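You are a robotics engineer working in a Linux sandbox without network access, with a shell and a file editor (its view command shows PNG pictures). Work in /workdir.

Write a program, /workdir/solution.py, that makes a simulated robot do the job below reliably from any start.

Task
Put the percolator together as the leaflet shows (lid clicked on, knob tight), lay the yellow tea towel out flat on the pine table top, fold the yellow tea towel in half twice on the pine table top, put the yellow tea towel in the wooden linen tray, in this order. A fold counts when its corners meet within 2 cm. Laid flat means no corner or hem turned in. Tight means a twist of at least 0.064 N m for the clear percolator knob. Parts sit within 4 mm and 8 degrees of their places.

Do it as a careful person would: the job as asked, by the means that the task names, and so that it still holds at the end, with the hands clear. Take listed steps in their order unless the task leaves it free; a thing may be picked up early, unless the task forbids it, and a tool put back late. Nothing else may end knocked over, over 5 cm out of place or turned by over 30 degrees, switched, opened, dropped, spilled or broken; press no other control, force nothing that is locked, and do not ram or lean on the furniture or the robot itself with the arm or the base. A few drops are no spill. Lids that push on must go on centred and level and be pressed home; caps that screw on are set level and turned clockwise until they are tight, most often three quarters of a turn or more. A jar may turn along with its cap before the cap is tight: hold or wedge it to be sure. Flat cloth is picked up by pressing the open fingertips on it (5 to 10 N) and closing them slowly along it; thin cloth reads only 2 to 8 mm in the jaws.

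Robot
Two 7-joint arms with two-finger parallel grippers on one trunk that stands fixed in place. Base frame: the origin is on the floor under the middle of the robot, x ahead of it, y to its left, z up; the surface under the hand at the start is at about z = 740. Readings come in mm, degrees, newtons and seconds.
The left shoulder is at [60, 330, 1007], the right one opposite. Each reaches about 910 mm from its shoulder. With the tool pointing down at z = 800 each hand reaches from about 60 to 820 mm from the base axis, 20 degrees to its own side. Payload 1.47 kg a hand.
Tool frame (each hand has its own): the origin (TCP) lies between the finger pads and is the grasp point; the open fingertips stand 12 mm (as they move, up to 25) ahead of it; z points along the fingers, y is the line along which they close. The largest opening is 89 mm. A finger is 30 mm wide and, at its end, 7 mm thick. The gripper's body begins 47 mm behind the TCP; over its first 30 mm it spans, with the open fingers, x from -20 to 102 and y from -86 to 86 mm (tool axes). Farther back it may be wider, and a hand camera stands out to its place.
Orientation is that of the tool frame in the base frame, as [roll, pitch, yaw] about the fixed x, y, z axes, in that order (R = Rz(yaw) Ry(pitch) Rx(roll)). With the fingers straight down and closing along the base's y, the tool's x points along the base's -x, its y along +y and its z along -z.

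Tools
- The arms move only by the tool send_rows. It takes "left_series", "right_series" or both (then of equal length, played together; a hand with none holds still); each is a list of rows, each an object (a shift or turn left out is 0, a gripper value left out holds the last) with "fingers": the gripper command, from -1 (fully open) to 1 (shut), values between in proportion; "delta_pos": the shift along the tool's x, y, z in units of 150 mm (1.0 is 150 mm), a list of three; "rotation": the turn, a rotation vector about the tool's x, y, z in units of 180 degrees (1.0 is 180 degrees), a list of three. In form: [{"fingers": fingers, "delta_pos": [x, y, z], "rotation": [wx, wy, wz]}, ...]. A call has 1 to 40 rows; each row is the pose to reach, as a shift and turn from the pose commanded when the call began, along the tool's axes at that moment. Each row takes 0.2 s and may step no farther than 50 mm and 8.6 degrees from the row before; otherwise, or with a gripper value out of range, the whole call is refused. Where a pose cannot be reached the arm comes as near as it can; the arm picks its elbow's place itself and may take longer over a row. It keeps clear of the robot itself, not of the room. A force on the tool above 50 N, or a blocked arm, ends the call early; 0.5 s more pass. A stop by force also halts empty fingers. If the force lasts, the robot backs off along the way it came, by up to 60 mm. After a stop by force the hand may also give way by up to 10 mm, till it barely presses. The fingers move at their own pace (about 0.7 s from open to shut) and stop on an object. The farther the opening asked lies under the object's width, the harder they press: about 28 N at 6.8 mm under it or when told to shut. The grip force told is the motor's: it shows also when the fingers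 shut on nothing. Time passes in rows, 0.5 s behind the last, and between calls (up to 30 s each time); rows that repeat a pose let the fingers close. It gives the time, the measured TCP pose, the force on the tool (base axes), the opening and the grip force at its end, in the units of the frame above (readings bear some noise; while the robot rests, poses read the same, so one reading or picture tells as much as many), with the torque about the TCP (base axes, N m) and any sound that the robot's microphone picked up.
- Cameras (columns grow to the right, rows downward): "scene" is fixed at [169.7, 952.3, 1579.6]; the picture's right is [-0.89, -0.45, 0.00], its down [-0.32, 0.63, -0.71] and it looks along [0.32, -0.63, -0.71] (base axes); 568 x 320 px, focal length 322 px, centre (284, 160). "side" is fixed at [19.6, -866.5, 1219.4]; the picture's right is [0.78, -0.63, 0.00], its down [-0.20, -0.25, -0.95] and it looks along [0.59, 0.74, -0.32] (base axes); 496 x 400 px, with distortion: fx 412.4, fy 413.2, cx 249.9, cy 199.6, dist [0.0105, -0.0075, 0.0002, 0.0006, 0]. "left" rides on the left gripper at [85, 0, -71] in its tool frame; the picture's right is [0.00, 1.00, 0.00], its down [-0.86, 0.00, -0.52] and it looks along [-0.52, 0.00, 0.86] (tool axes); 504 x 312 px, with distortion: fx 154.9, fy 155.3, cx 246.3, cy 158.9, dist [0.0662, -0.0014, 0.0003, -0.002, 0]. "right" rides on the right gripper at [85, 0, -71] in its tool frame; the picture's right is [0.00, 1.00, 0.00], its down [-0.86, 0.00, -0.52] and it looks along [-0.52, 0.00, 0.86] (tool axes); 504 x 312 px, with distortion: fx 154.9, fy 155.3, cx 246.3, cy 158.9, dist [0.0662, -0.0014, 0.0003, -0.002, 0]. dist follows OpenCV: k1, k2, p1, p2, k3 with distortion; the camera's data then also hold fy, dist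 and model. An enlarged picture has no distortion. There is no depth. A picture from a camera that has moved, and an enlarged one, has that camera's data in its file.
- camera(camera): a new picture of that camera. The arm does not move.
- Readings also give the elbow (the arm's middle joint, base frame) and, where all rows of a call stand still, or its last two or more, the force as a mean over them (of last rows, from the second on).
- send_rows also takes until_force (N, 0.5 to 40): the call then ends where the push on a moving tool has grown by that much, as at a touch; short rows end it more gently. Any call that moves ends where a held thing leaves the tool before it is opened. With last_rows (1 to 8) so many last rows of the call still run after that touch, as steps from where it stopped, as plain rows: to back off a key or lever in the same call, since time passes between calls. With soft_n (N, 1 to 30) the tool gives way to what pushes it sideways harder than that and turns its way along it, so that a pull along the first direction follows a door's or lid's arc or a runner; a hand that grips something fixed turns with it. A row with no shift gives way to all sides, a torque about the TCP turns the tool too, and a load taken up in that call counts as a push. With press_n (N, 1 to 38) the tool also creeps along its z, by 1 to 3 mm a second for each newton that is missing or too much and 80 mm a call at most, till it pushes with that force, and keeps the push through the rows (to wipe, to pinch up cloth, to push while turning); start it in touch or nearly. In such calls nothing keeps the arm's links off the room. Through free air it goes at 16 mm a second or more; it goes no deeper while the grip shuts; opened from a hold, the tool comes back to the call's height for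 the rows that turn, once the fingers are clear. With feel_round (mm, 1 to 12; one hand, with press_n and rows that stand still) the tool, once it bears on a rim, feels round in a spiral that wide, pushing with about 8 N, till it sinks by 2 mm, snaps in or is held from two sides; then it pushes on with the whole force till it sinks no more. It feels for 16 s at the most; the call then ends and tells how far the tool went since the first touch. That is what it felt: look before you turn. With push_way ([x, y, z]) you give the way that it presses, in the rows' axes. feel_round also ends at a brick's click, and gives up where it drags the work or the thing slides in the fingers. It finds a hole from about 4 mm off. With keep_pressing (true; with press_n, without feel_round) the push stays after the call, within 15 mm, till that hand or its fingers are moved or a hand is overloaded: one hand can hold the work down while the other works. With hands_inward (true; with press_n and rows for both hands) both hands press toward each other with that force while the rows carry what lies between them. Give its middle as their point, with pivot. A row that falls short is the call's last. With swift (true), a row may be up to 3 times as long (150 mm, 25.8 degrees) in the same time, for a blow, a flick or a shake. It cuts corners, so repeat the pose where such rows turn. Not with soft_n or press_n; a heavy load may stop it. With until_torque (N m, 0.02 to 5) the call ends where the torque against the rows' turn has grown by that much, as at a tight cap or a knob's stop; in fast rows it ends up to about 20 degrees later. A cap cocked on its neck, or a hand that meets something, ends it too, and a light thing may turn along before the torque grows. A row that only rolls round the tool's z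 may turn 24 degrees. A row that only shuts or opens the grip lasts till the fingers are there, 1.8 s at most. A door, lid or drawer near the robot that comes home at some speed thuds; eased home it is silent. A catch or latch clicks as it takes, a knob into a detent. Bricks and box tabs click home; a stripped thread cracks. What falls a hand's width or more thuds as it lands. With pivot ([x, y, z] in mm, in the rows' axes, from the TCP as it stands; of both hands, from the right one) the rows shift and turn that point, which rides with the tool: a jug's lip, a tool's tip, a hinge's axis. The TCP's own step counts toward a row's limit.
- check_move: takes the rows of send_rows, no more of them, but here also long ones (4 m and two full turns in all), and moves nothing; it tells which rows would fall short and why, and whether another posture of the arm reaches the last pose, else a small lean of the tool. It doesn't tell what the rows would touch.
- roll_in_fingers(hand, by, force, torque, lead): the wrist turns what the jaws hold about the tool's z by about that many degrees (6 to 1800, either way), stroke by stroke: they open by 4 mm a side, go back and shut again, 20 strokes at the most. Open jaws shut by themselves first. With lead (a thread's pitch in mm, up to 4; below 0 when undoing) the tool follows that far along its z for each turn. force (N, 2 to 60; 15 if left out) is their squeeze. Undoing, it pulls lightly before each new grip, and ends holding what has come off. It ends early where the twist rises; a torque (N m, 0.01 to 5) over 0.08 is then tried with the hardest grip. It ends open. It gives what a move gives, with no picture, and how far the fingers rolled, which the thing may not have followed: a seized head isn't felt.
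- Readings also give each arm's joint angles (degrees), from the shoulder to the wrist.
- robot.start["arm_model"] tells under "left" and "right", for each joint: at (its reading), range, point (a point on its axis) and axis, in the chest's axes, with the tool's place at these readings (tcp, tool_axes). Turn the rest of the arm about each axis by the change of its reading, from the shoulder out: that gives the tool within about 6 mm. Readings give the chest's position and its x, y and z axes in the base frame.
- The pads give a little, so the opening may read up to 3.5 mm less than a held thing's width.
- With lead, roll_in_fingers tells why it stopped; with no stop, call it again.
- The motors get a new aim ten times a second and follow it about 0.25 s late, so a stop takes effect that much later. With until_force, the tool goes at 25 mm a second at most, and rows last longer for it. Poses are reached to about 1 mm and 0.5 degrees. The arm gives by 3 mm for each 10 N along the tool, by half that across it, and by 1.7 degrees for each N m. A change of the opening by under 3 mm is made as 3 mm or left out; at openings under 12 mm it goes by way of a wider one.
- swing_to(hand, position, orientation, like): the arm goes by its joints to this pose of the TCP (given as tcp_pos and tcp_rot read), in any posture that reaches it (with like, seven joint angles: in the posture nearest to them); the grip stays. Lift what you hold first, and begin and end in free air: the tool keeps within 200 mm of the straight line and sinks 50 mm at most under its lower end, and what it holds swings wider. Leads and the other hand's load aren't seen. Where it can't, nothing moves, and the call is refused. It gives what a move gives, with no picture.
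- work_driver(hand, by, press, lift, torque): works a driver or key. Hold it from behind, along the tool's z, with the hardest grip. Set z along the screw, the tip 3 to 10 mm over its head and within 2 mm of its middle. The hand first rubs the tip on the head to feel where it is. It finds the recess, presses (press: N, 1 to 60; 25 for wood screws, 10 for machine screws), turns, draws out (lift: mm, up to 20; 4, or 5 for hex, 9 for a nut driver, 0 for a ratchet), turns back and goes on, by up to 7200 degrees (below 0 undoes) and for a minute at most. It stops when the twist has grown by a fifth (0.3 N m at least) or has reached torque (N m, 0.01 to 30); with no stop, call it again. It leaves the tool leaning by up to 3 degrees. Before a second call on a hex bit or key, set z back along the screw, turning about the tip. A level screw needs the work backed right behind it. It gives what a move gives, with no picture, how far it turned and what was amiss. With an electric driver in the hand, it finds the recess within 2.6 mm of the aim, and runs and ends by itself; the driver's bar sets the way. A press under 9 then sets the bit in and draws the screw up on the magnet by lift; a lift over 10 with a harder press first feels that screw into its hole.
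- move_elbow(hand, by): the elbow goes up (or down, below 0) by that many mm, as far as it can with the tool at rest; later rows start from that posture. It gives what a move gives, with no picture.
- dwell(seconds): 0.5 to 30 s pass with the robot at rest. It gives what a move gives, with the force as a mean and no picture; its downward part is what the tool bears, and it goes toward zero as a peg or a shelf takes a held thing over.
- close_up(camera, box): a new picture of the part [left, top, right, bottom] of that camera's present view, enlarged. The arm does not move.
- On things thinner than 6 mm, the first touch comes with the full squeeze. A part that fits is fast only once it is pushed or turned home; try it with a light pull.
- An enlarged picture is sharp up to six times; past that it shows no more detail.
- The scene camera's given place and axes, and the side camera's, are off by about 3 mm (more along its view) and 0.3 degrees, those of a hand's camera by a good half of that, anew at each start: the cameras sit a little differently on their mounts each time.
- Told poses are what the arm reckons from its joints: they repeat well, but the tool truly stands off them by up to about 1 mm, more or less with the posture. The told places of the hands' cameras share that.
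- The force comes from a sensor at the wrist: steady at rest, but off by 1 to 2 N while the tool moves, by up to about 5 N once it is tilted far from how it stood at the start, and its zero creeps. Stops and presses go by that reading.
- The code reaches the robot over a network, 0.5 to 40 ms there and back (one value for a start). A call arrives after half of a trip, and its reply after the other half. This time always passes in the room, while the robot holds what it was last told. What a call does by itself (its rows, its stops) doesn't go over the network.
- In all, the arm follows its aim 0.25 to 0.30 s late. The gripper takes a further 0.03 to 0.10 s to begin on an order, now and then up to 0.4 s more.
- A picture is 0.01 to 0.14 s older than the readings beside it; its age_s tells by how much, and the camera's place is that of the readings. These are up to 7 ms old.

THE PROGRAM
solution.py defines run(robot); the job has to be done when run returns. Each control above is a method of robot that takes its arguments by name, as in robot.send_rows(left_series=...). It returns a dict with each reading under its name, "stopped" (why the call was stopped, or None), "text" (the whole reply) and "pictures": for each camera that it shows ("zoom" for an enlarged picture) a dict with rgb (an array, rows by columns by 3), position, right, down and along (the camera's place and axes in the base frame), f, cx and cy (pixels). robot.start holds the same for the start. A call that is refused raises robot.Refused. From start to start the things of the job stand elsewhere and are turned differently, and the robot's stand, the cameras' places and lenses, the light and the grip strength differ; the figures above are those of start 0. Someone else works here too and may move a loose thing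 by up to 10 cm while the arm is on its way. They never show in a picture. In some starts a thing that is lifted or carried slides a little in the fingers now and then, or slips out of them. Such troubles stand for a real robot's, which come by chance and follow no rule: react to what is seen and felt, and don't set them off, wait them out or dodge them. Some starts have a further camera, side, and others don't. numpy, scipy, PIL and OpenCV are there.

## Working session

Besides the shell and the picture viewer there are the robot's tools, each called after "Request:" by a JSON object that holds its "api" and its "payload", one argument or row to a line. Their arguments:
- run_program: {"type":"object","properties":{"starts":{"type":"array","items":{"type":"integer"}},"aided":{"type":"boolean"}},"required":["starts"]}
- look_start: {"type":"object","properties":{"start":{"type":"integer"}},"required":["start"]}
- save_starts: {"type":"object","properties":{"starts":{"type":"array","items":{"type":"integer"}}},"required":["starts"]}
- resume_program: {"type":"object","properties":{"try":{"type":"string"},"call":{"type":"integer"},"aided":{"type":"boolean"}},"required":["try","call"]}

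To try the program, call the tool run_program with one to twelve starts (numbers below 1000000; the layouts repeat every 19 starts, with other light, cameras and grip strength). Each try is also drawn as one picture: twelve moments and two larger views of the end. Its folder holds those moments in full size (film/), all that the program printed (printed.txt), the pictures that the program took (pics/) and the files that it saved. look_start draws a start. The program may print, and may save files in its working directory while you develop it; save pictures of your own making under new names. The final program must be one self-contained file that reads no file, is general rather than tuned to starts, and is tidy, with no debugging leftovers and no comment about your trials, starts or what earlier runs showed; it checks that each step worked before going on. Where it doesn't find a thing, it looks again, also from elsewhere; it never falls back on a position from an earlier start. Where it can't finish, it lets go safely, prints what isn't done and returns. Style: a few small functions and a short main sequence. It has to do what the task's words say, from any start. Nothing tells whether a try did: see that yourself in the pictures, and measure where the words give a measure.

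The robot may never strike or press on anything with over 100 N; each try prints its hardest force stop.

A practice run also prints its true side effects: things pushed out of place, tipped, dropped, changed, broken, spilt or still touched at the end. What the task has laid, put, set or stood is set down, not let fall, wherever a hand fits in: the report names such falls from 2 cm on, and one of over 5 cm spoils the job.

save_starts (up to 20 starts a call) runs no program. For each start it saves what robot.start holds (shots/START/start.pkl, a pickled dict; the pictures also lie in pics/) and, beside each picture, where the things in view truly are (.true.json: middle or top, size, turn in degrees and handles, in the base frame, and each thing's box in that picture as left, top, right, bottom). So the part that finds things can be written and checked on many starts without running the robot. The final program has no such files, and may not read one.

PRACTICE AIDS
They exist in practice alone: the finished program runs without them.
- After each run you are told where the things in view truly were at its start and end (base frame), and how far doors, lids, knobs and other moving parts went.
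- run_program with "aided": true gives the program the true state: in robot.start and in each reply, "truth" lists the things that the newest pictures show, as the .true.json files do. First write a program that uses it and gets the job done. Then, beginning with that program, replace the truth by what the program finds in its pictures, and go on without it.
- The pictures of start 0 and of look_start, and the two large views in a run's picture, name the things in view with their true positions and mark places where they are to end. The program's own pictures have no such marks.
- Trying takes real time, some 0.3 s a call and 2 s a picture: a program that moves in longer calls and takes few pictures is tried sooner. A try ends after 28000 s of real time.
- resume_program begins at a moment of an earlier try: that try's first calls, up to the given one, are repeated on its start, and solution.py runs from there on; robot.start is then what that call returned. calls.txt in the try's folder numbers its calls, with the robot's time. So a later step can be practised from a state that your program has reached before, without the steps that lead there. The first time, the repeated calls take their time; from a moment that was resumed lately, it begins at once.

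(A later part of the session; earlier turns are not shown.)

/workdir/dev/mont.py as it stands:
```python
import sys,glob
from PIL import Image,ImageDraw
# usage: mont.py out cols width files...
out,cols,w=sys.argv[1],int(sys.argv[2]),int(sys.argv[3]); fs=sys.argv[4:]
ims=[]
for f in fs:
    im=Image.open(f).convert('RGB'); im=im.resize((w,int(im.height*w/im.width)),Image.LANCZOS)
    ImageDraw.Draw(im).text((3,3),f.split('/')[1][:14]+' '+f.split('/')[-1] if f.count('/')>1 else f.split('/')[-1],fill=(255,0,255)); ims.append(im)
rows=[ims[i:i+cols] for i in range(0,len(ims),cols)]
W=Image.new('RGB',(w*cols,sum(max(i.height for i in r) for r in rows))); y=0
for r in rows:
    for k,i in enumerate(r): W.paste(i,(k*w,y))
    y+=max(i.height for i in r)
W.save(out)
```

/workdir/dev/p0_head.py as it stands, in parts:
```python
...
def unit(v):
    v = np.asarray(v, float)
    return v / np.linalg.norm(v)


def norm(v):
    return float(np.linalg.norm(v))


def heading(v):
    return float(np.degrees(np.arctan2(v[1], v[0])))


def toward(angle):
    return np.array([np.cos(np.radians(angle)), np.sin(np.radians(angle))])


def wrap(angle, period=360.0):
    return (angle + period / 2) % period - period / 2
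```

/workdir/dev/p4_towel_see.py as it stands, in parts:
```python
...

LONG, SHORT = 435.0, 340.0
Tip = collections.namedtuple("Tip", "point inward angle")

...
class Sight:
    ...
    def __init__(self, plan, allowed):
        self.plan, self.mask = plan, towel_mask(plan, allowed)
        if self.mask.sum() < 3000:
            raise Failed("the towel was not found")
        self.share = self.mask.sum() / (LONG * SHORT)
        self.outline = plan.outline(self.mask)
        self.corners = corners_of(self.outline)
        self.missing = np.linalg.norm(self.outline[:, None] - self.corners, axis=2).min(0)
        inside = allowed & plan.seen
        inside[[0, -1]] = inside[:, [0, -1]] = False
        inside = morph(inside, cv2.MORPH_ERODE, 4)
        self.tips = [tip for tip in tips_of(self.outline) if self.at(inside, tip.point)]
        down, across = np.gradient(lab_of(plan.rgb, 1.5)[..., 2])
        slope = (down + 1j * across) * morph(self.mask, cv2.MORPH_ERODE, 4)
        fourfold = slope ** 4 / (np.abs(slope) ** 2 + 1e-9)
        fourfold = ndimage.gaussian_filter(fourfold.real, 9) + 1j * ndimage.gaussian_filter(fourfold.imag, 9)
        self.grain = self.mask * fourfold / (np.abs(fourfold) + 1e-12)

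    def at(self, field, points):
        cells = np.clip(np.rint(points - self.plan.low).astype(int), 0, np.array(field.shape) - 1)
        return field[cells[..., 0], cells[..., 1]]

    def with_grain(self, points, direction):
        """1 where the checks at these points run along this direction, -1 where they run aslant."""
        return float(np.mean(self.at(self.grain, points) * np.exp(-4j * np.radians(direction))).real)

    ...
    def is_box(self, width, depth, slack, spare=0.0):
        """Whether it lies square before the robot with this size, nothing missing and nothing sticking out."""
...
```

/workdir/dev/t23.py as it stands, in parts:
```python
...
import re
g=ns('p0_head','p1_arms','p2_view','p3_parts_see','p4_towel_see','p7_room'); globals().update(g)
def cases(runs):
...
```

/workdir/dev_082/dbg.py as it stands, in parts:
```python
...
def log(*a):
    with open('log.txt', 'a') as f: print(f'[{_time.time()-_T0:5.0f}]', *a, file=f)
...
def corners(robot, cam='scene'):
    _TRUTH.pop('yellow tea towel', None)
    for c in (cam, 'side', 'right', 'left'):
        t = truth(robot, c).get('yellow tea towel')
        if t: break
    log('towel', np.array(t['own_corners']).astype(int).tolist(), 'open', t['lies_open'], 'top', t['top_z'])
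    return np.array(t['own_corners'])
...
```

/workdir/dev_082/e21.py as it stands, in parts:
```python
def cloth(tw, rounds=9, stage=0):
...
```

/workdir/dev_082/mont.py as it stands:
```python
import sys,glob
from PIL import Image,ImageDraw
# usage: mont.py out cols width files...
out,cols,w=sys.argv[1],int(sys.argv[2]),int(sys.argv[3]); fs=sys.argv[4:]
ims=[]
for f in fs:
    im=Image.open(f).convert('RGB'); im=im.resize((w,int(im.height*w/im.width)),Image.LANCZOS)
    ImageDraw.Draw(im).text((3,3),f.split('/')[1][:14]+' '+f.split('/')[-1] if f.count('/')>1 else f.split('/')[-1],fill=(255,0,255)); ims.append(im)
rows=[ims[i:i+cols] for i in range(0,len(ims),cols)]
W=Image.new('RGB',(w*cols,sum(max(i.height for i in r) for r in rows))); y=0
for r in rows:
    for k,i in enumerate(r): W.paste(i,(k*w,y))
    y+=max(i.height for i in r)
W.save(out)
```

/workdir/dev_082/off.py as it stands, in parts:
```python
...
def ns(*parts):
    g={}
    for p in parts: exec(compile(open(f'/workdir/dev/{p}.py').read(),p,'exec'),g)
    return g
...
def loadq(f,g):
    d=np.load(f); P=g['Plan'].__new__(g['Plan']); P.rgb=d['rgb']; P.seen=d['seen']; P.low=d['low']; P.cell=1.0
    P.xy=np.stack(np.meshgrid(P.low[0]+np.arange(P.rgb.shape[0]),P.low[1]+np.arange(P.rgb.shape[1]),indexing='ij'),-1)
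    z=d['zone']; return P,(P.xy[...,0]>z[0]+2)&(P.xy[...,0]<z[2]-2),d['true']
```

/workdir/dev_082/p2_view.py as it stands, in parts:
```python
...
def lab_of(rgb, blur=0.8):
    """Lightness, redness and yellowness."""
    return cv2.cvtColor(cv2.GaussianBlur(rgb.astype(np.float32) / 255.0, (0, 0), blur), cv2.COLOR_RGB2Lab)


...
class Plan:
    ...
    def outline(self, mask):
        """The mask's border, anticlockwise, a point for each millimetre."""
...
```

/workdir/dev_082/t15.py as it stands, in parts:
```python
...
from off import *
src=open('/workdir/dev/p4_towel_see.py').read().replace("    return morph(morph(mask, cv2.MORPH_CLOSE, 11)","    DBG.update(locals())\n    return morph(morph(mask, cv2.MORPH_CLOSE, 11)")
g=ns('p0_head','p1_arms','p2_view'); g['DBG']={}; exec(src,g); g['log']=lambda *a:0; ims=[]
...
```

```bash
cd /workdir; cat > dev/t32.py <<'E'
import glob,re,sys,numpy as np
np.set_printoptions(precision=0,suppress=True,linewidth=200)
for run in sys.argv[1:]:
  S={}
  for d in sorted(glob.glob(f'runs/{run}_start*')):
    L=[l[8:].strip() for l in open(d+'/log.txt')]; tr=None; cur={}
    for i,l in enumerate(L):
        if l.startswith('true'): tr=np.array(eval(l[5:l.index('open')]))
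        if l.startswith('FOLD1'):
            o=np.argsort(tr[:,0]); near,far=o[:2],o[2:]
            near=near[np.argsort(-tr[near,1])]; far=far[np.argsort(-tr[far,1])]
            order=[far[0],near[0],near[1],far[1]]; cur={'flat':tr[order,2]-741}
        w=l.split()
        if l.startswith('P ') and len(w)>6 and w[1] in('folded','smoothed','patted','in','end'):
            c=np.array([[int(k) for k in p.split(',')] for p in w[3:7]])[order].astype(float); c-=c[0]
            if w[1] in('in','end'): c=np.c_[-c[:,1],c[:,0],c[:,2]]*[1,1,1]
            # inward components: a = toward crease, b = along crease toward closed end
            if w[1] in('in','end'): c=np.c_[c[:,0],c[:,1],c[:,2]]
            else: c=np.c_[c[:,0],-c[:,1],c[:,2]]
            cur[w[1]]=c
            if np.abs(c).max()<30: S.setdefault(w[1],[]).append(c[1:].ravel())
            if w[1]=='end' and np.abs(c).max()<30: print(d[5:].replace('_start','/'),'flat z',cur['flat'],'patted',cur['patted'][1:].astype(int).tolist(),'end',c[1:].astype(int).tolist())
  for k,v in S.items(): print('  ',k.ljust(8),len(v),'mean',np.mean(v,0),'sd',np.std(v,0))
E
python3 dev/t32.py 08[34] 085 | sed 's/, /,/g'
```

```text
083/19 flat z [13  0  0 11] patted [[1,-1,2],[6,3,3],[-5,1,6]] end [[-11,11,2],[-8,15,3],[-6,12,7]]
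083/20 flat z [ 2  0  2 10] patted [[0,-7,1],[2,3,4],[-6,-1,7]] end [[-11,2,0],[-2,4,3],[-2,-2,8]]
083/20 flat z [ 0 10  9  2] patted [[-4,1,2],[-9,7,2],[-15,13,11]] end [[-1,-3,2],[4,-3,3],[11,-4,13]]
083/22 flat z [13  0  0  2] patted [[0,-3,1],[6,0,4],[1,-3,6]] end [[-6,1,1],[-4,8,5],[-4,3,6]]
083/23 flat z [6 0 0 0] patted [[3,3,2],[3,-1,3],[-2,4,4]] end [[-2,4,1],[-4,4,2],[4,0,3]]
083/25 flat z [14  0  0  0] patted [[0,2,2],[2,-1,8],[-5,6,8]] end [[1,-2,1],[1,0,8],[8,-1,9]]
083/26 flat z [12  0  6 14] patted [[0,-1,2],[-1,5,3],[-5,0,9]] end [[-5,-1,2],[1,-3,2],[0,-4,12]]
084/21 flat z [14  0  0 12] patted [[-2,-2,3],[1,5,8],[-3,-1,12]] end [[-5,0,3],[4,0,12],[2,-2,15]]
084/27 flat z [17  0  0  8] patted [[1,-9,1],[-3,-2,2],[-11,-6,7]] end [[-13,0,2],[-6,-2,4],[-6,-3,9]]
084/28 flat z [10  3  3 15] patted [[2,3,3],[-2,-1,5],[-7,5,11]] end [[4,1,3],[0,-2,4],[6,-4,12]]
084/29 flat z [11  0  2  9] patted [[4,-4,1],[-3,5,2],[-9,0,11]] end [[-8,3,0],[1,-1,6],[-3,2,14]]
084/30 flat z [16  3  0  8] patted [[3,-5,1],[-6,6,2],[-9,3,5]] end [[-6,-1,2],[5,-1,11],[3,1,13]]
084/31 flat z [ 9  0  0 22] patted [[0,5,2],[1,-5,4],[-8,6,10]] end [[4,1,2],[-4,1,4],[4,2,9]]
084/32 flat z [0 4 0 9] patted [[1,-3,3],[-1,2,4],[-8,0,5]] end [[-5,-1,2],[0,-2,3],[2,-7,6]]
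084/33 flat z [16  0  8 13] patted [[-1,-5,2],[-2,6,4],[-7,1,8]] end [[-8,-1,1],[3,-3,4],[1,-4,12]]
084/34 flat z [ 0  0 15 12] patted [[2,-1,1],[-4,4,1],[-10,-1,5]] end [[-5,2,1],[1,-5,1],[-1,-4,9]]
084/36 flat z [16  7  0  0] patted [[0,-5,5],[-4,-1,6],[-11,-2,8]] end [[-6,-1,6],[-2,-2,10],[-3,-4,12]]
084/37 flat z [ 8 15  0  0] patted [[4,4,2],[11,-9,8],[1,6,6]] end [[6,3,2],[-7,9,9],[5,7,10]]
084/43 flat z [ 0  2  1 14] patted [[2,5,2],[6,1,4],[1,5,15]] end [[1,4,1],[-2,7,4],[3,12,17]]
   folded   22 mean [ 2. -2.  2. -0.  4.  5. -7.  7. 10.] sd [5. 6. 2. 5. 7. 3. 5. 9. 5.]
   smoothed 22 mean [ 2. -2.  2. -0.  3.  4. -6.  2. 10.] sd [5. 5. 1. 5. 6. 2. 4. 4. 4.]
   patted   22 mean [ 2. -2.  2. -0.  3.  4. -7.  2.  8.] sd [6. 5. 1. 5. 7. 2. 5. 4. 3.]
   in       20 mean [-5.  2.  2. -0.  2.  5.  1.  2. 12.] sd [7. 6. 1. 4. 5. 3. 5. 5. 4.]
   end      19 mean [-4.  1.  2. -1.  1.  5.  1.  0. 10.] sd [5. 3. 1. 4. 5. 3. 5. 5. 3.]
085/39 flat z [ 7 18  0  9] patted [[5,-1,4],[6,-2,7],[-1,5,12]] end [[1,6,11],[-8,18,11],[-1,19,16]]
085/40 flat z [10  0  5  4] patted [[0,-3,2],[-2,2,2],[-10,0,5]] end [[-15,18,0],[-6,16,2],[-11,17,9]]
085/40 flat z [12  0  0  2] patted [[-1,-3,2],[-3,1,2],[-9,0,5]] end [[-5,-2,2],[1,-5,2],[2,-8,6]]
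085/41 flat z [ 4 10  0 10] patted [[2,5,7],[10,-4,7],[2,2,14]] end [[6,5,11],[-11,17,4],[-6,13,9]]
085/41 flat z [ 0  5  0 10] patted [[-4,7,-1],[-6,15,9],[-5,7,12]] end [[1,3,1],[16,-2,4],[7,6,13]]
085/42 flat z [ 8 12  0 12] patted [[3,4,2],[6,-10,2],[6,4,17]] end [[3,2,2],[-14,13,5],[-1,18,18]]
085/42 flat z [0 0 0 7] patted [[0,-4,1],[3,-7,7],[-4,-7,11]] end [[-8,2,0],[-12,6,11],[-13,5,14]]
085/44 flat z [11  0  0  0] patted [[1,5,2],[3,-2,4],[-7,10,2]] end [[3,-2,1],[-5,3,5],[5,1,6]]
085/46 flat z [ 7  0  2 13] patted [[0,3,2],[6,-5,3],[7,4,16]] end [[-1,2,1],[-10,14,5],[4,15,18]]
085/47 flat z [0 4 0 0] patted [[-2,-4,2],[-4,4,5],[-11,0,6]] end [[-5,-2,2],[2,-3,4],[2,-8,6]]
085/48 flat z [9 0 9 0] patted [[6,-9,0],[7,-1,2],[-2,-8,6]] end [[-7,-1,1],[2,-4,4],[-1,-6,12]]
085/51 flat z [10 11  4  0] patted [[3,3,3],[2,1,5],[-6,5,4]] end [[-3,6,4],[-3,6,6],[2,-1,6]]
085/55 flat z [ 7  0  2 11] patted [[2,4,2],[4,-5,2],[-1,4,13]] end [[4,-2,1],[-6,1,1],[2,-7,12]]
   folded   25 mean [ 3.  0.  3.  2. -0.  6. -5.  8. 13.] sd [5. 5. 4. 7. 9. 6. 8. 8. 7.]
   smoothed 24 mean [ 2. -0.  2.  2. -0.  4. -4.  3. 11.] sd [4. 5. 2. 6. 9. 4. 8. 5. 6.]
   patted   23 mean [ 2.  0.  2.  2. -1.  4. -5.  2.  9.] sd [3. 5. 2. 6. 8. 2. 7. 5. 6.]
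   in       13 mean [-2.  3.  4. -4.  7.  7. -1.  7. 14.] sd [6. 5. 4. 7. 7. 5. 6. 9. 5.]
   end      13 mean [-2.  3.  3. -4.  6.  5. -1.  5. 11.] sd [ 6.  5.  4.  8.  8.  3.  6. 10.  4.]
```

```bash
cd /workdir; grep -E "LOOK.* area (0\.9[5-9]|1\.)" runs/085_start39/log.txt | awk '{for(i=1;i<=NF;i++) if($i ~ /^LOOK/) print substr($i,5)}' | head -12 | while read n; do printf "runs/085_start39/p%02d_.png " $n; done > /tmp/l; python3 dev/mont.py /tmp/a.png 4 400 $(cat /tmp/l); grep "box 435" runs/085_start39/log.txt | cut -c26-100
```

```text
0 sizes [  1.8  -7.7 -10.7  -4. ] askew 2 stray 15.3 missing 22.2
0 sizes [  6.2 -13.1  -1.5   1.2] askew 4 stray 17.2 missing 23.7
0 sizes [ 7.9 -8.4  1.2 -3.4] askew 5 stray 10.2 missing 15.3
0 sizes [ 6.6 -4.1  3.7 -5.7] askew 9 stray 16.4 missing 23.0
0 sizes [  6.6 -38.7   2.5 -38.3] askew 10 stray 10.1 missing 9.4
0 sizes [  5.2 -36.6  -5.6 -38. ] askew 5 stray 16.7 missing 23.3
0 sizes [ 3.4 -8.5 -1.1 -3.3] askew 1 stray 15.6 missing 22.2
0 sizes [ 4.9 -8.4  1.9 -3.5] askew 5 stray 17.4 missing 24.1
0 sizes [ 7.3 -7.5 -7.6 -8.9] askew 3 stray 16.4 missing 23.9
0 sizes [ 5.  -8.8 -2.3 -0.6] askew 6 stray 17.7 missing 26.2
0 sizes [  5.  -10.9  -1.   -2.9] askew 5 stray 17.4 missing 25.4
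0 sizes [ 5.3 -8.1  1.8 -5.8] askew 9 stray 17.2 missing 24.4
0 sizes [  8.2 -42.3  -8.2 -36. ] askew 10 stray 19.8 missing 28.6
0 sizes [  6.6 -10.5   0.6  -0.6] askew 3 stray 17.6 missing 25.8
0 sizes [ 7.  -2.7 -2.  -9.1] askew 3 stray 12.6 missing 18.3
0 sizes [ 6.3 -2.3 -1.3 -7.2] askew 3 stray 15.7 missing 20.3
```

View /tmp/a.png

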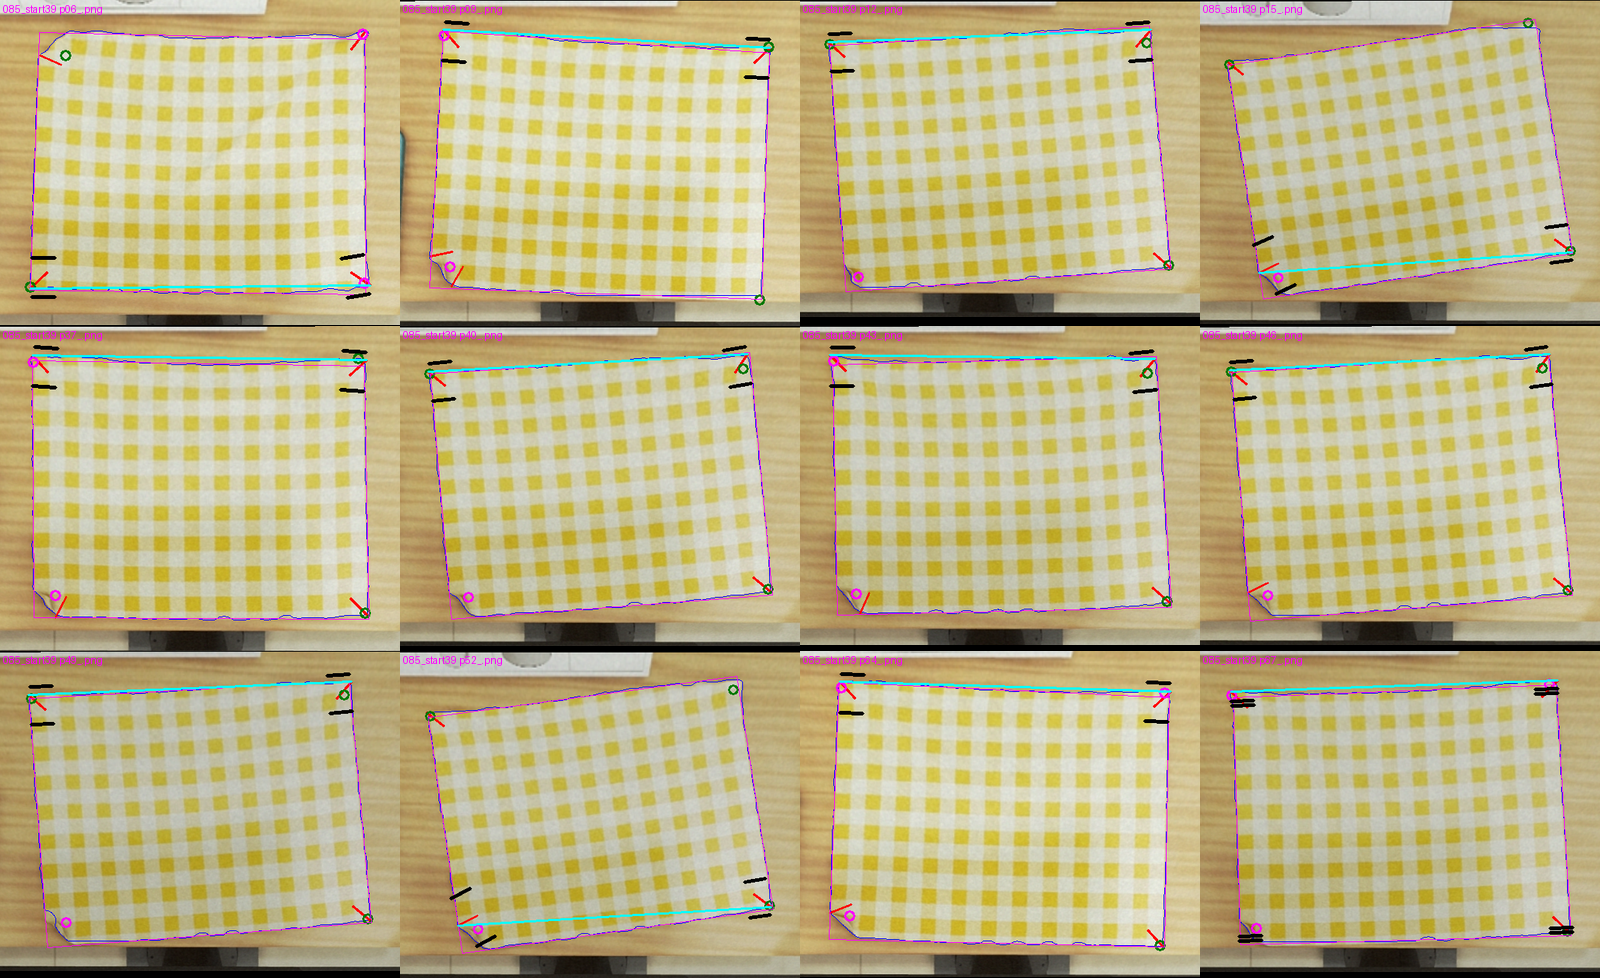

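```bash
cd /workdir; grep -h "STOP" runs/085_start*/log.txt | grep -v "held thing" | cut -c14-150 | sed -E 's/ +/ /g' | grep -E " r .*right hand| l .*left hand|^.*t [0-9.]+ r " | head -12; grep -B8 -A2 "STOP.*152.7 l" runs/085_start46/log.txt | cut -c1-200;  grep -B5 -A4 "STOP.*567.1 l" runs/085_start42/log.txt | cut -c1-200; grep -E " 15[0-9]\.| 14[6-9]\." runs/085_start46/calls.txt | cut -c1-150;  grep -E " 56[3-9]\." runs/085_start42/calls.txt | cut -c1-150
```

```text
send_rows t 1402.2 r [ 270.7 -180.8 766.7 -93.5 0.2 0.2] F [-0.2 0.2 0.5] gap 0.0 17.7 q [ 4 -15 39 171 25 23 -68] stopped 
send_rows t 1225.6 r [ 278.6 -293.1 765.7 -93. 0.3 0.1] F [-0.3 0.3 1.9] gap 0.0 22.8 q [ -2 -22 18 178 17 23 -88] stopped 
send_rows t 567.1 r [ 321.8 -170.6 771. -85.9 0.2 0. ] F [-2.3 0.2 2.7] gap 6.8 0.4 q [-17 -8 52 162 15 23 -74] stopped in
send_rows t 561.2 r [ 279. -353.9 766.1 -90.7 0. -0. ] F [0.1 0.1 4.5] gap 0.0 22.3 q [ -10 -22 7 179 7 23 -100] stopp
send_rows t 152.7 r [ 412.1 -346.6 969.6 -29.7 0. 0.1] F [ 0. -0.1 -0.2] gap 1.6 27.9 q [ -6 -23 3 139 1 64 -154] st
swing_to t 1149.6 r [ 256.5 -335.5 785.8 -88.7 -0.4 0.1] F [-0.9 -0.8 -0.1] gap 88.8 0.0 q [ -16 -39 26 182 27 37 -109] st
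send_rows t 1780.0 r [ 281.3 -327.3 765.9 -89.3 0.6 0.2] F [1.2 0.3 2.1] gap 0.0 21.2 q [ -6 -22 11 179 12 22 -97] stopped in 
send_rows t 925.2 r [ 301.1 -341.1 766.3 -88.2 0.6 0.1] F [-0.9 -0.7 1.1] gap 0.0 22.4 q [ -10 -17 10 175 9 21 -100] st
send_rows t 1760.5 r [ 284. -328.5 766. -91.2 0.1 0.1] F [-0.6 -1. 2. ] gap 0.0 22.9 q [ -7 -21 12 178 11 23 -95] stopped 
[   83]    leaflet 0.83 [632. -10.] 0.0
[   83] ZONE [ 212. -416.  632.  174.] 103.4
[   87]    true [[389, -63, 741], [478, 45, 741], [432, 96, 741], [545, -135, 741]] open 0.23 top 827.0
[   87] LOOK1  area 0.236 hems []
[  105] shut t 123.1 r [ 558.2 -101.1  766.2  -45.2    1.1    1. ] F [-1.  -1.8  7.3] gap 1.6 28.1 q [  5  32  21 111 -17  38 -99] 
[  142]    true [[421, -251, 741], [493, 85, 751], [449, -144, 741], [418, -350, 957]] open 0.34 top 957.0
[  142] LOOK2  area 0.449 hems []
[  142] TRAIL 435 -1.2
[  168] STOP send_rows t 152.7 l [496.9  65.4 764.8  70.6  -0.1  -0.1] F [-0.3 -0.1  1.2] gap 2.3 10.7 q [ 12  27  19 119 -15  36 -68] stopped in row 11 (left hand): the force on the tool passed its l
[  168] STOP send_rows t 152.7 r [ 412.1 -346.6  969.6  -29.7    0.     0.1] F [ 0.  -0.1 -0.2] gap 1.6 27.9 q [  -6  -23    3  139    1   64 -154] stopped in row 11 (left hand): the force on the tool
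[  172] shut t 154.2 l [497.4  65.1 764.7  70.6   0.   -0. ] F [-2.8  1.8  7. ] gap 2.0 11.3 q [ 12  28  19 119 -15  36 -68] 
[  806] LIFT 7.7 7.3
[  868] P in       <39> 340,-167,749  325,-203,751  326,-201,747  344,-173,760  |
[  872]    true [[340, -167, 749], [325, -203, 751], [326, -201, 747], [344, -173, 760]] open 0.28 top 763.0
[  872] LOOK17  area 0.269 hems []
[  872]    box 220.5 171.0 sizes [13.7 -5.4  4.8 10.5] askew 4 stray 13.9 missing 16.3
[  894] STOP send_rows t 567.1 l [ 329.9  450.2 1079.7   70.2    0.1    0.1] F [ 0.2 -0.2  0. ] gap 88.9 0.0 q [ -21  -36   -2  130   -1   86 -133] stopped in row 3 (right hand): the force on the tool
[  894] STOP send_rows t 567.1 r [ 321.8 -170.6  771.   -85.9    0.2    0. ] F [-2.3  0.2  2.7] gap 6.8 0.4 q [-17  -8  52 162  15  23 -74] stopped in row 3 (right hand): the force on the tool passed 
[  899] P end      <39> 340,-167,748  326,-203,749  326,-201,747  340,-172,757  |
[  903]    true [[340, -167, 748], [326, -203, 749], [326, -201, 747], [340, -172, 757]] open 0.28 top 763.0
[  903] LOOK18  area 0.27 hems []
82 147.3 s send_rows
83 148.6 s send_rows
84 152.7 s send_rows
85 154.2 s send_rows
86 155.4 s send_rows
87 156.9 s send_rows
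301 563.5 s send_rows
302 566.1 s send_rows
303 567.1 s send_rows
304 568.6 s send_rows
```

```bash
cd /workdir; cat > dev/t33.py <<'E'
import glob,re,sys,numpy as np
np.set_printoptions(precision=0,suppress=True,linewidth=200)
R=[]
for run in sys.argv[1:]:
  for d in sorted(glob.glob(f'runs/{run}_start*')):
    L=[l[8:].strip() for l in open(d+'/log.txt')]; tr=None; cur={}
    for i,l in enumerate(L):
        w=l.split()
        if l.startswith('ZONE'): z=[float(k) for k in l[6:l.index(']')].split()]
        if l.startswith('true'): tr=np.array(eval(l[5:l.index('open')]))
        if l.startswith('FOLD1'):
            o=np.argsort(tr[:,0]); near,far=o[:2],o[2:]
            near=near[np.argsort(-tr[near,1])]; far=far[np.argsort(-tr[far,1])]
            order=[far[0],near[0],near[1],far[1]]; cur={}
        if l.startswith('LEAN'): cur['lean']=w[1:]
        if l.startswith('P ') and len(w)>6 and w[1] in('half','folded','patted'):
            c=cur[w[1]]=np.array([[int(k) for k in p.split(',')] for p in w[3:7]])[order]
            if w[1]=='patted':
                h,f=cur['half'],cur['folded']; mx=z[0]+max(475-z[0],230); ac=max(min(z[3]-255,-125),z[1]+228)
                if np.abs(h[0]-h[1])[0]>14 or np.abs(h[2]-h[3])[0]>14: continue
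                R.append((c[2,0]-c[0,0],d[5:].replace('_start','/'),'x0 %d y%4d'%(z[0],ac),'half x',(h[:,0]-mx+150).astype(int),'y',(h[:,1]-ac-[217,217,-217,-217]).astype(int),'FL moved',(f[0]-h[0])[:2],'folded x',(f[:,0]-mx+150).astype(int),'y',(f[:,1]-f[0,1])[1:],'/'.join(cur['lean'])))
for r in sorted(R,key=lambda r:r[0]): print(re.sub(r'\[ +','[',' '.join(map(str,r))).replace('  ',' '))
E
python3 dev/t33.py 083 084 085
```

```text
-15 085/47 x0 212 y-125 half x [2 -1 2 1] y [-3 0 2 -3] FL moved [16 13] folded x [18 21 5 0] y [5 -12 -10] 35/35/32
-9 083/20 x0 216 y-116 half x [11 8 8 4] y [10 7 8 12] FL moved [-2 0] folded x [9 6 1 -5] y [-1 -16 -29] 35/35/32
-6 084/30 x0 218 y-116 half x [-1 -1 -1 2] y [1 2 0 -2] FL moved [6 4] folded x [5 8 -2 -6] y [4 -8 -8] 35/35/32
-6 085/41 x0 262 y-125 half x [5 3 -1 4] y [3 -6 8 1] FL moved [14 10] folded x [19 16 22 13] y [-7 -11 -21] 35/35/30
-4 084/34 x0 262 y-143 half x [3 3 2 -2] y [0 1 6 -1] FL moved [1 1] folded x [4 6 0 -7] y [2 -5 -2] 35/35/32
-4 084/36 x0 214 y-125 half x [4 3 0 1] y [-2 2 4 -2] FL moved [0 1] folded x [4 5 1 -5] y [4 -1 1] 35/35/35
-4 084/37 x0 216 y-116 half x [6 17 6 0] y [-3 11 18 2] FL moved [14 10] folded x [20 31 15 1] y [11 -26 -10] 35/35/32
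-4 085/47 x0 212 y-125 half x [3 1 0 0] y [0 2 3 -4] FL moved [2 1] folded x [5 3 2 -5] y [4 -4 0] 35/35/32
-3 084/27 x0 214 y-125 half x [1 -1 0 0] y [-6 1 1 -6] FL moved [4 3] folded x [5 6 2 -5] y [9 2 6] 35/35/32
-3 084/29 x0 216 y-125 half x [2 2 1 0] y [-1 1 3 -2] FL moved [1 2] folded x [3 6 -1 -2] y [3 -6 -5] 35/35/35
-3 085/40 x0 212 y-171 half x [3 1 2 2] y [0 2 2 -1] FL moved [0 1] folded x [3 3 1 -4] y [4 -1 0] 35/35/35
-2 084/28 x0 214 y-125 half x [0 2 0 1] y [5 0 -1 2] FL moved [3 2] folded x [3 5 1 -5] y [-3  0 -16] 35/35/35
-2 084/33 x0 214 y-122 half x [1 0 1 0] y [2 6 5 -2] FL moved [1 1] folded x [2 2 1 -6] y [4 -7 -4] 35/35/32
-2 085/40 x0 212 y-171 half x [5 4 2 0] y [3 5 3 -1] FL moved [2 2] folded x [7 7 5 -3] y [2 -4 -2] 35/35/35
-1 083/26 x0 216 y-128 half x [0 -1 2 0] y [1 2 3 -2] FL moved [1 1] folded x [1 0 -1 -6] y [1 -6 -3] 35/35/35
-1 084/32 x0 214 y-125 half x [0 0 -2 2] y [0 2 2 -4] FL moved [1 1] folded x [1 2 0 -7] y [3 -3 -1] 35/35/35
0 084/30 x0 218 y-116 half x [-1 -1 2 1] y [0 0 2 -1] FL moved [1 1] folded x [0 0 0 -5] y [1 -5 -2] 35/35/32
1 084/21 x0 212 y-171 half x [0 -2 1 0] y [1 4 2 -1] FL moved [2 2] folded x [2 0 3 -3] y [2 -6 -3] 35/35/35
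1 084/31 x0 214 y-125 half x [1 -1 1 1] y [4 -4 -5 0] FL moved [3 3] folded x [4 4 5 1] y [-7  3 -11] 35/35/35
1 085/41 x0 262 y-125 half x [1 2 2 0] y [0 -4 -1 -3] FL moved [0 0] folded x [1 2 2 -3] y [-3 -1 1] 35/35/28
1 085/48 x0 214 y-125 half x [2 0 1 2] y [1 -6 -4 0] FL moved [6 5] folded x [8 10 11 3] y [-1  8 -14] 35/35/32
1 085/48 x0 214 y-125 half x [2 3 2 0] y [1 -8 -6 0] FL moved [4 4] folded x [6 10 8 8] y [-4  5 -14] 35/35/32
2 083/20 x0 216 y-116 half x [0 -1 1 1] y [-1 6 4 -2] FL moved [1 2] folded x [1 1 3 -5] y [6 -4 -1] 35/35/32
2 083/25 x0 212 y-125 half x [1 1 1 4] y [4 -5 0 3] FL moved [2 2] folded x [3 3 4 -3] y [-2  0 -16] 35/35/35
2 085/38 x0 262 y-110 half x [5 16 17 11] y [-2 10 22 -6] FL moved [13 8] folded x [18 30 14 1] y [11 -28 -7] 35/35/25
2 085/51 x0 218 y-125 half x [4 5 3 1] y [4 -5 1 2] FL moved [2 2] folded x [6 9 8 -2] y [-3 -2 -15] 35/35/32
3 083/23 x0 264 y-125 half x [1 14 0 0] y [4 -4 -1 2] FL moved [2 2] folded x [3 6 6 -1] y [-3  1 -11] 35/35/28
3 085/41 x0 262 y-125 half x [2 1 1 2] y [1 -4 -5 0] FL moved [0 1] folded x [2 2 4 3] y [-4 7 -5] 35/35/28
3 085/42 x0 264 y-125 half x [1 0 0 0] y [-3 1 0 -6] FL moved [0 1] folded x [1 0 3 -3] y [4 6 8] 35/35/28
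3 085/44 x0 216 y-125 half x [2 1 -1 0] y [5 -2 -3 3] FL moved [1 1] folded x [3 4 6 -3] y [-5  2 -16] 35/35/32
3 085/47 x0 212 y-125 half x [2 -1 1 2] y [2 -2 -2 2] FL moved [3 3] folded x [5 2 7 -2] y [-4  3 -17] 35/35/32
4 085/55 x0 216 y-125 half x [0 1 1 4] y [1 -3 -4 -1] FL moved [3 3] folded x [3 5 7 1] y [-4 6 -7] 35/35/32
6 083/19 x0 264 y-116 half x [-1 -1 0 -2] y [2 3 4 -2] FL moved [3 3] folded x [2 2 7 -2] y [1 -3 -1] 35/35/28
6 083/22 x0 264 y-125 half x [1 0 -1 1] y [0 2 2 -2] FL moved [1 2] folded x [2 2 7 3] y [3 -1 2] 35/35/28
6 084/43 x0 218 y-118 half x [-1 0 2 0] y [4 -7 0 1] FL moved [0 1] folded x [-1 1 5 -4] y [-6 -2 -13] 35/35/32
6 085/42 x0 264 y-125 half x [0 6 3 6] y [-1 -10 -6 -1] FL moved [1 3] folded x [1 5 7 8] y [-5 10 -9] 35/35/28
6 085/46 x0 212 y-125 half x [-1 0 -1 0] y [4 -1 0 -1] FL moved [3 2] folded x [2 2 7 7] y [-4  3 -12] 35/35/32
7 085/48 x0 214 y-125 half x [7 3 1 0] y [-5 1 5 -6] FL moved [8 7] folded x [15 14 22 1] y [8 4 6] 35/35/32
7 085/48 x0 214 y-125 half x [-1 2 3 5] y [-5 2 5 -7] FL moved [2 2] folded x [1 6 8 0] y [9 0 10] 35/35/32
7 085/51 x0 218 y-125 half x [0 6 1 3] y [3 -8 -2 3] FL moved [1 1] folded x [1 5 8 2] y [-4  4 -18] 35/35/32
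10 085/41 x0 262 y-125 half x [0 9 2 2] y [3 -15 -2  2] FL moved [1 2] folded x [1 4 11 2] y [-7  3 -11] 35/35/30
10 085/42 x0 264 y-125 half x [-1 -1 0 5] y [0 -4 -6 -2] FL moved [2 1] folded x [1 1 9 11] y [-3 15 -5] 35/35/28
11 084/37 x0 216 y-116 half x [-1 7 12 16] y [0 -14 -7  6] FL moved [0 2] folded x [-1 4 11 2] y [-6  8 -26] 35/35/32
11 085/38 x0 262 y-110 half x [-1 -3 0 -1] y [1 -3 -6 -2] FL moved [0 0] folded x [-1 -2 9 0] y [-3 12 -5] 35/35/25
```

```bash
cd /workdir; python3 - <<'E'
import re
p='dev/p4_towel_see.py'; s=open(p).read()
s=s.replace('''LONG, SHORT = 435.0, 340.0
''','''LONG, SHORT, CHECK = 435.0, 340.0, 21.0
''')
s=s.replace('''        down, across = np.gradient(lab_of(plan.rgb, 1.5)[..., 2])
''','''        self.yellow = lab_of(plan.rgb, 1.5)[..., 2]
        down, across = np.gradient(self.yellow)
''')
s=s.replace('''    def with_grain(self''','''    def span(self, point, way, reach=260.0):
        """Where the towel begins and ends along a line through this point."""
        steps = np.arange(-reach, reach + 1)
        covered = steps[self.at(self.mask, point + steps[:, None] * way)]
        return (covered.min(), covered.max()) if len(covered) else (0.0, 0.0)

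    def hems(self):
        """For each side, from the near one on: its middle, the way along it and the way into the cloth."""
        return [((a + b) / 2, unit(b - a), toward(heading(b - a) + 90))
                for a, b in zip(self.corners, np.roll(self.corners, -1, 0))]

    def halfway(self, middle, way, inward):
        """A short hem's true middle, which lies on a border between two rows of checks."""
        middle, steps = middle + np.mean(self.span(middle + 45 * inward, way)) * way, np.arange(0.5 - 2 * CHECK, 2 * CHECK)
        strip = middle + steps[:, None, None] * way + np.arange(8, 44)[:, None] * inward
        wave = self.at(self.yellow, strip).mean(1) @ np.exp(1j * np.pi * steps / CHECK)
        return middle + CHECK * wrap(np.angle(wave) / np.pi + 0.5, 1.0) * way

    def with_grain(self''')
open(p,'w').write(s)
E
cat > dev/t34.py <<'E'
import sys; sys.path.insert(0,'dev')
from off import *
import re
g=ns('p0_head','p1_arms','p2_view','p4_towel_see'); g['log']=lambda *a:None; globals().update({k:g[k] for k in('norm','unit','toward','heading')})
from multiprocessing import Pool
def job(f):
    P,al,tr=loadq(f,g)
    if not len(tr): return
    S=g['Sight'](P,al)
    if not S.is_box(435,340,30): return
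    H=S.hems(); o=[np.linalg.norm(tr[:,:2]-c,axis=1).argmin() for c in S.corners]; tr=tr[o]
    sp=[[np.ptp(S.span(m+k*i,w))-(435,340)[n%2] for k in (18,30)] for n,(m,w,i) in enumerate(H)]
    sides=np.linalg.norm(np.roll(S.corners,-1,0)-S.corners,axis=1)-[435,340,435,340]
    stray=max(abs(cv2.pointPolygonTest(S.corners.astype(np.float32), p.tolist(), True)) for p in S.outline[::3])
    hw=[S.halfway(*H[k]) for k in(1,3)]
    return dict(f=f,tr=tr,c=S.corners,sp=np.array(sp),sides=sides,stray=stray,missing=S.missing,share=S.share,hw=hw)
F=[]
for d in sorted(glob.glob('runs/08[1-5]_start*')):
    for l in open(d+'/log.txt'):
        m=re.search(r'LOOK(\d+)  area ([\d.]+)',l)
        if m and float(m[2])>0.945: F+=glob.glob(f'{d}/q{int(m[1]):02d}_.npz')
R=[r for r in Pool(2).map(job,F) if r]; pickle.dump(R,open('/tmp/flat.pkl','wb')); print(len(F),len(R))
E
time python3 dev/t34.py; python3 - <<'E'
import pickle,numpy as np
np.set_printoptions(precision=0,suppress=True,linewidth=200)
R=pickle.load(open('/tmp/flat.pkl','rb')); out=[]
for r in R:
    tr=r['tr']; L=np.linalg.norm((np.roll(tr,-1,0)-tr)[:,:2],axis=1)-[435,336,435,336]
    r['old']=max(np.abs(r['sides']).max(),r['stray'],r['missing'].max())
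    if r['old']<16 and (L.min()<-17 or r['sp'][:,0].min()<-9):
        print(r['f'][5:].replace('_start','/')[:-5],'old %2d'%r['old'],'true',L.astype(int),'z',(tr[:,2]-741).astype(int),'sp18',r['sp'][:,0].astype(int),'sp30',r['sp'][:,1].astype(int),'miss',r['missing'].astype(int))
G=[r for r in R if r['old']<12]; print(len(G), np.percentile([r['sp'][:,0] for r in G],[2,10,50,90,98],axis=0))
print(np.percentile([r['missing'] for r in G],[10,50,75,90,98],axis=0))
E
```

```text
148 142
081/10/q08 old 14 true [-11 -11 -11 -21] z [15  0 15  0] sp18 [ 9 -3 -6 -9] sp30 [ 7 -3 -6 -1] miss [14  3  0  3]
081/10/q11 old 15 true [-11 -14  -9 -18] z [22  0 17  0] sp18 [ 5 -6 -5 -9] sp30 [ 8 -5 -4 -1] miss [15  3  2  1]
081/2/q06 old 10 true [  0 -23 -21  -6] z [ 0  0 23  9] sp18 [  3 -14  -6 -14] sp30 [  4  -8  -1 -10] miss [0 7 8 5]
082/10/q15 old  7 true [  2  -8 -13 -24] z [ 0  2 12 17] sp18 [ 4 -3 -6 -7] sp30 [  6  -5  -4 -12] miss [5 3 0 1]
082/18/q20 old 12 true [ -8 -21  -8 -14] z [ 7 10 17 18] sp18 [  3 -10  -4  -8] sp30 [ 4 -7  0 -8] miss [ 3 12  0  3]
082/4/q20 old 14 true [-10 -22 -14  -8] z [17  0 23  9] sp18 [  2 -13  -2   2] sp30 [-1 -4  3  1] miss [ 7  4 14  2]
082/8/q09 old  7 true [  0  -3 -23 -17] z [ 0  8  0 13] sp18 [ 7 -1 -6 -7] sp30 [ 5  3 -7 -9] miss [4 7 1 2]
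083/20/q33 old  8 true [  0  -4 -27  -4] z [ 0  2 10  2] sp18 [ 4 -3 -8 -7] sp30 [ 4 -6 -6 -7] miss [6 5 2 8]
083/20/q52 old 11 true [ -3  -9 -19 -11] z [10  9  2  0] sp18 [  4 -23  -3 -12] sp30 [  2 -21  -3 -11] miss [11  7 11  7]
084/27/q19 old 10 true [  1  -8 -21  -9] z [ 0  0 12 16] sp18 [ 6 -8 -2  0] sp30 [ 4 -8 -2  0] miss [6 5 4 2]
084/27/q38 old  8 true [  0  -3 -12 -17] z [ 0  0  8 17] sp18 [ 7  0 -1 -7] sp30 [ 7  0  0 -3] miss [5 4 2 5]
084/30/q12 old  9 true [ -4  -4 -17  -2] z [0 6 9 0] sp18 [ 5  1 -8 -4] sp30 [ 3  2 -6 -5] miss [7 5 1 9]
084/31/q09 old 10 true [  1 -26 -14  -1] z [ 0  0 22  9] sp18 [  3 -10   0   3] sp30 [ 4 -3  6  3] miss [10  1 10  0]
084/37/q35 old 13 true [ -7 -12 -13 -15] z [ 0 13 11  8] sp18 [  9  -2   2 -13] sp30 [ 11   1   3 -12] miss [ 4 10  1  5]
084/37/q60 old  9 true [ -6  -8 -22 -10] z [15  0  0  8] sp18 [ 9 -6 -1  0] sp30 [11 -4 -1  0] miss [7 6 8 3]
085/38/q50 old 10 true [ -5  -3  -9 -12] z [0 7 0 0] sp18 [  4  -2  -6 -12] sp30 [  6  -1  -6 -10] miss [10  9  2  3]
085/38/q51 old 11 true [ -5  -4  -8 -12] z [0 5 0 0] sp18 [  3  -3  -3 -11] sp30 [ 5 -2 -5 -9] miss [11 10  1  2]
085/38/q67 old 15 true [ -2 -15 -23  -4] z [ 0 10 15  0] sp18 [  7  -6 -13  -3] sp30 [  9  -6 -11  -4] miss [ 6 11  1  1]
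085/39/q12 old 15 true [-12 -31  -3 -16] z [22  0  0  3] sp18 [ -2 -15   3  -6] sp30 [  3 -14   2  -6] miss [15  3  5  0]
085/40/q13 old 14 true [  1 -26 -13  -7] z [ 0  0 23 14] sp18 [  1 -14   1  -2] sp30 [ 5 -7  1 -2] miss [ 4  6 14  2]
085/41/q40 old 12 true [ -5  -5 -24  -7] z [ 0  0  6 12] sp18 [ -1 -20  -9  -3] sp30 [  2 -19  -7  -5] miss [7 9 3 3]
085/42/q09 old  8 true [  3 -12 -17  -7] z [ 2  0 19 12] sp18 [ 7 -5 -7 -3] sp30 [ 6 -4 -4 -2] miss [4 3 1 3]
085/42/q10 old  8 true [  3 -19 -17  -6] z [ 0  0 12  8] sp18 [ 6 -4 -1 -4] sp30 [ 4 -2 -2 -4] miss [4 3 4 2]
085/42/q40 old  9 true [ -1  -9 -16   0] z [ 0  0 12  0] sp18 [  1 -13  -5  -1] sp30 [  3 -12  -4  -3] miss [4 7 4 5]
085/42/q41 old  8 true [ -1  -5 -14  -1] z [0 2 3 0] sp18 [  0 -10  -5  -2] sp30 [  3 -10  -4  -2] miss [5 5 3 3]
085/42/q70 old  8 true [ -4 -15 -18 -17] z [18  0 18 12] sp18 [-2 -3 -7 -6] sp30 [ 0 -2 -5 -5] miss [6 7 1 4]
085/42/q71 old 10 true [ -3 -18 -21 -13] z [12  0 12  8] sp18 [-1 -1 -5 -7] sp30 [-1 -1 -3 -7] miss [6 7 4 3]
085/44/q27 old 10 true [  1  -3 -18 -13] z [ 0  0  0 13] sp18 [ 10  -4  -6 -16] sp30 [  9  -2  -2 -14] miss [ 6  5 10  0]
085/44/q28 old  7 true [  1  -1 -15 -12] z [ 0  0  0 11] sp18 [ 10  -3  -7 -15] sp30 [ 10  -3  -3 -12] miss [7 6 7 0]
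085/46/q23 old  5 true [  0 -18  -5  -3] z [ 0  2 19 11] sp18 [ 3  0  6 -1] sp30 [ 3 -1  6 -2] miss [4 2 3 2]
085/46/q24 old  7 true [ -1 -18 -10  -1] z [ 0  2 13  7] sp18 [2 1 6 0] sp30 [ 3  1  6 -1] miss [5 3 6 1]
085/47/q95 old 10 true [  0 -34 -16  -2] z [5 0 0 0] sp18 [  4 -19   0  -5] sp30 [  6 -17  -3 -12] miss [4 5 7 0]
085/47/q96 old 10 true [ -1 -35 -21  -3] z [4 0 0 0] sp18 [  2 -22  -5  -5] sp30 [  4 -21  -2 -12] miss [ 3  5 10  6]
085/48/q65 old 10 true [ -2 -17 -20  -5] z [ 8  7 18  7] sp18 [11 -2 -5 -1] sp30 [10 -2 -5  1] miss [4 5 0 2]
085/48/q66 old  9 true [ -2 -22 -22  -5] z [ 2  5 12  6] sp18 [ 9 -3 -2 -1] sp30 [ 7 -2 -3 -1] miss [8 6 3 2]
085/48/q122 old  8 true [ -2  -7 -16  -8] z [ 0  0 13 12] sp18 [  6 -10  -4  -2] sp30 [ 8 -9 -4 -1] miss [5 7 4 4]
085/48/q146 old  9 true [ -3 -16 -20 -10] z [ 0 12 15 12] sp18 [  8 -12  -8  -4] sp30 [ 8 -8 -7 -4] miss [8 7 3 2]
085/48/q147 old  9 true [ -2  -6 -27  -7] z [0 9 0 9] sp18 [  9 -13 -11  -5] sp30 [  9 -11  -7  -7] miss [8 7 9 2]
085/51/q36 old 11 true [ -3  -6 -23 -11] z [17  2  0 11] sp18 [ 3 -7 -5 -6] sp30 [ 2 -4 -3 -4] miss [ 6  2 11  1]
085/51/q70 old 11 true [ -9  -3 -17 -27] z [19  4  0 15] sp18 [ 5 -5 -4 -6] sp30 [ 6 -3 -4 -3] miss [11  9  4  1]
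89 [[ -1. -20.  -8. -14.]
 [  0. -10.  -6.  -7.]
 [  4.  -3.  -1.  -2.]
 [  8.   0.   6.   2.]
 [ 11.   1.   7.   3.]]
[[ 3.  3.  1.  1.]
 [ 5.  6.  3.  2.]
 [ 7.  7.  5.  4.]
 [ 9.  8.  8.  6.]
 [12. 10. 11.  9.]]
real	0m20.478s
user	0m38.973s
sys	0m0.973s
```

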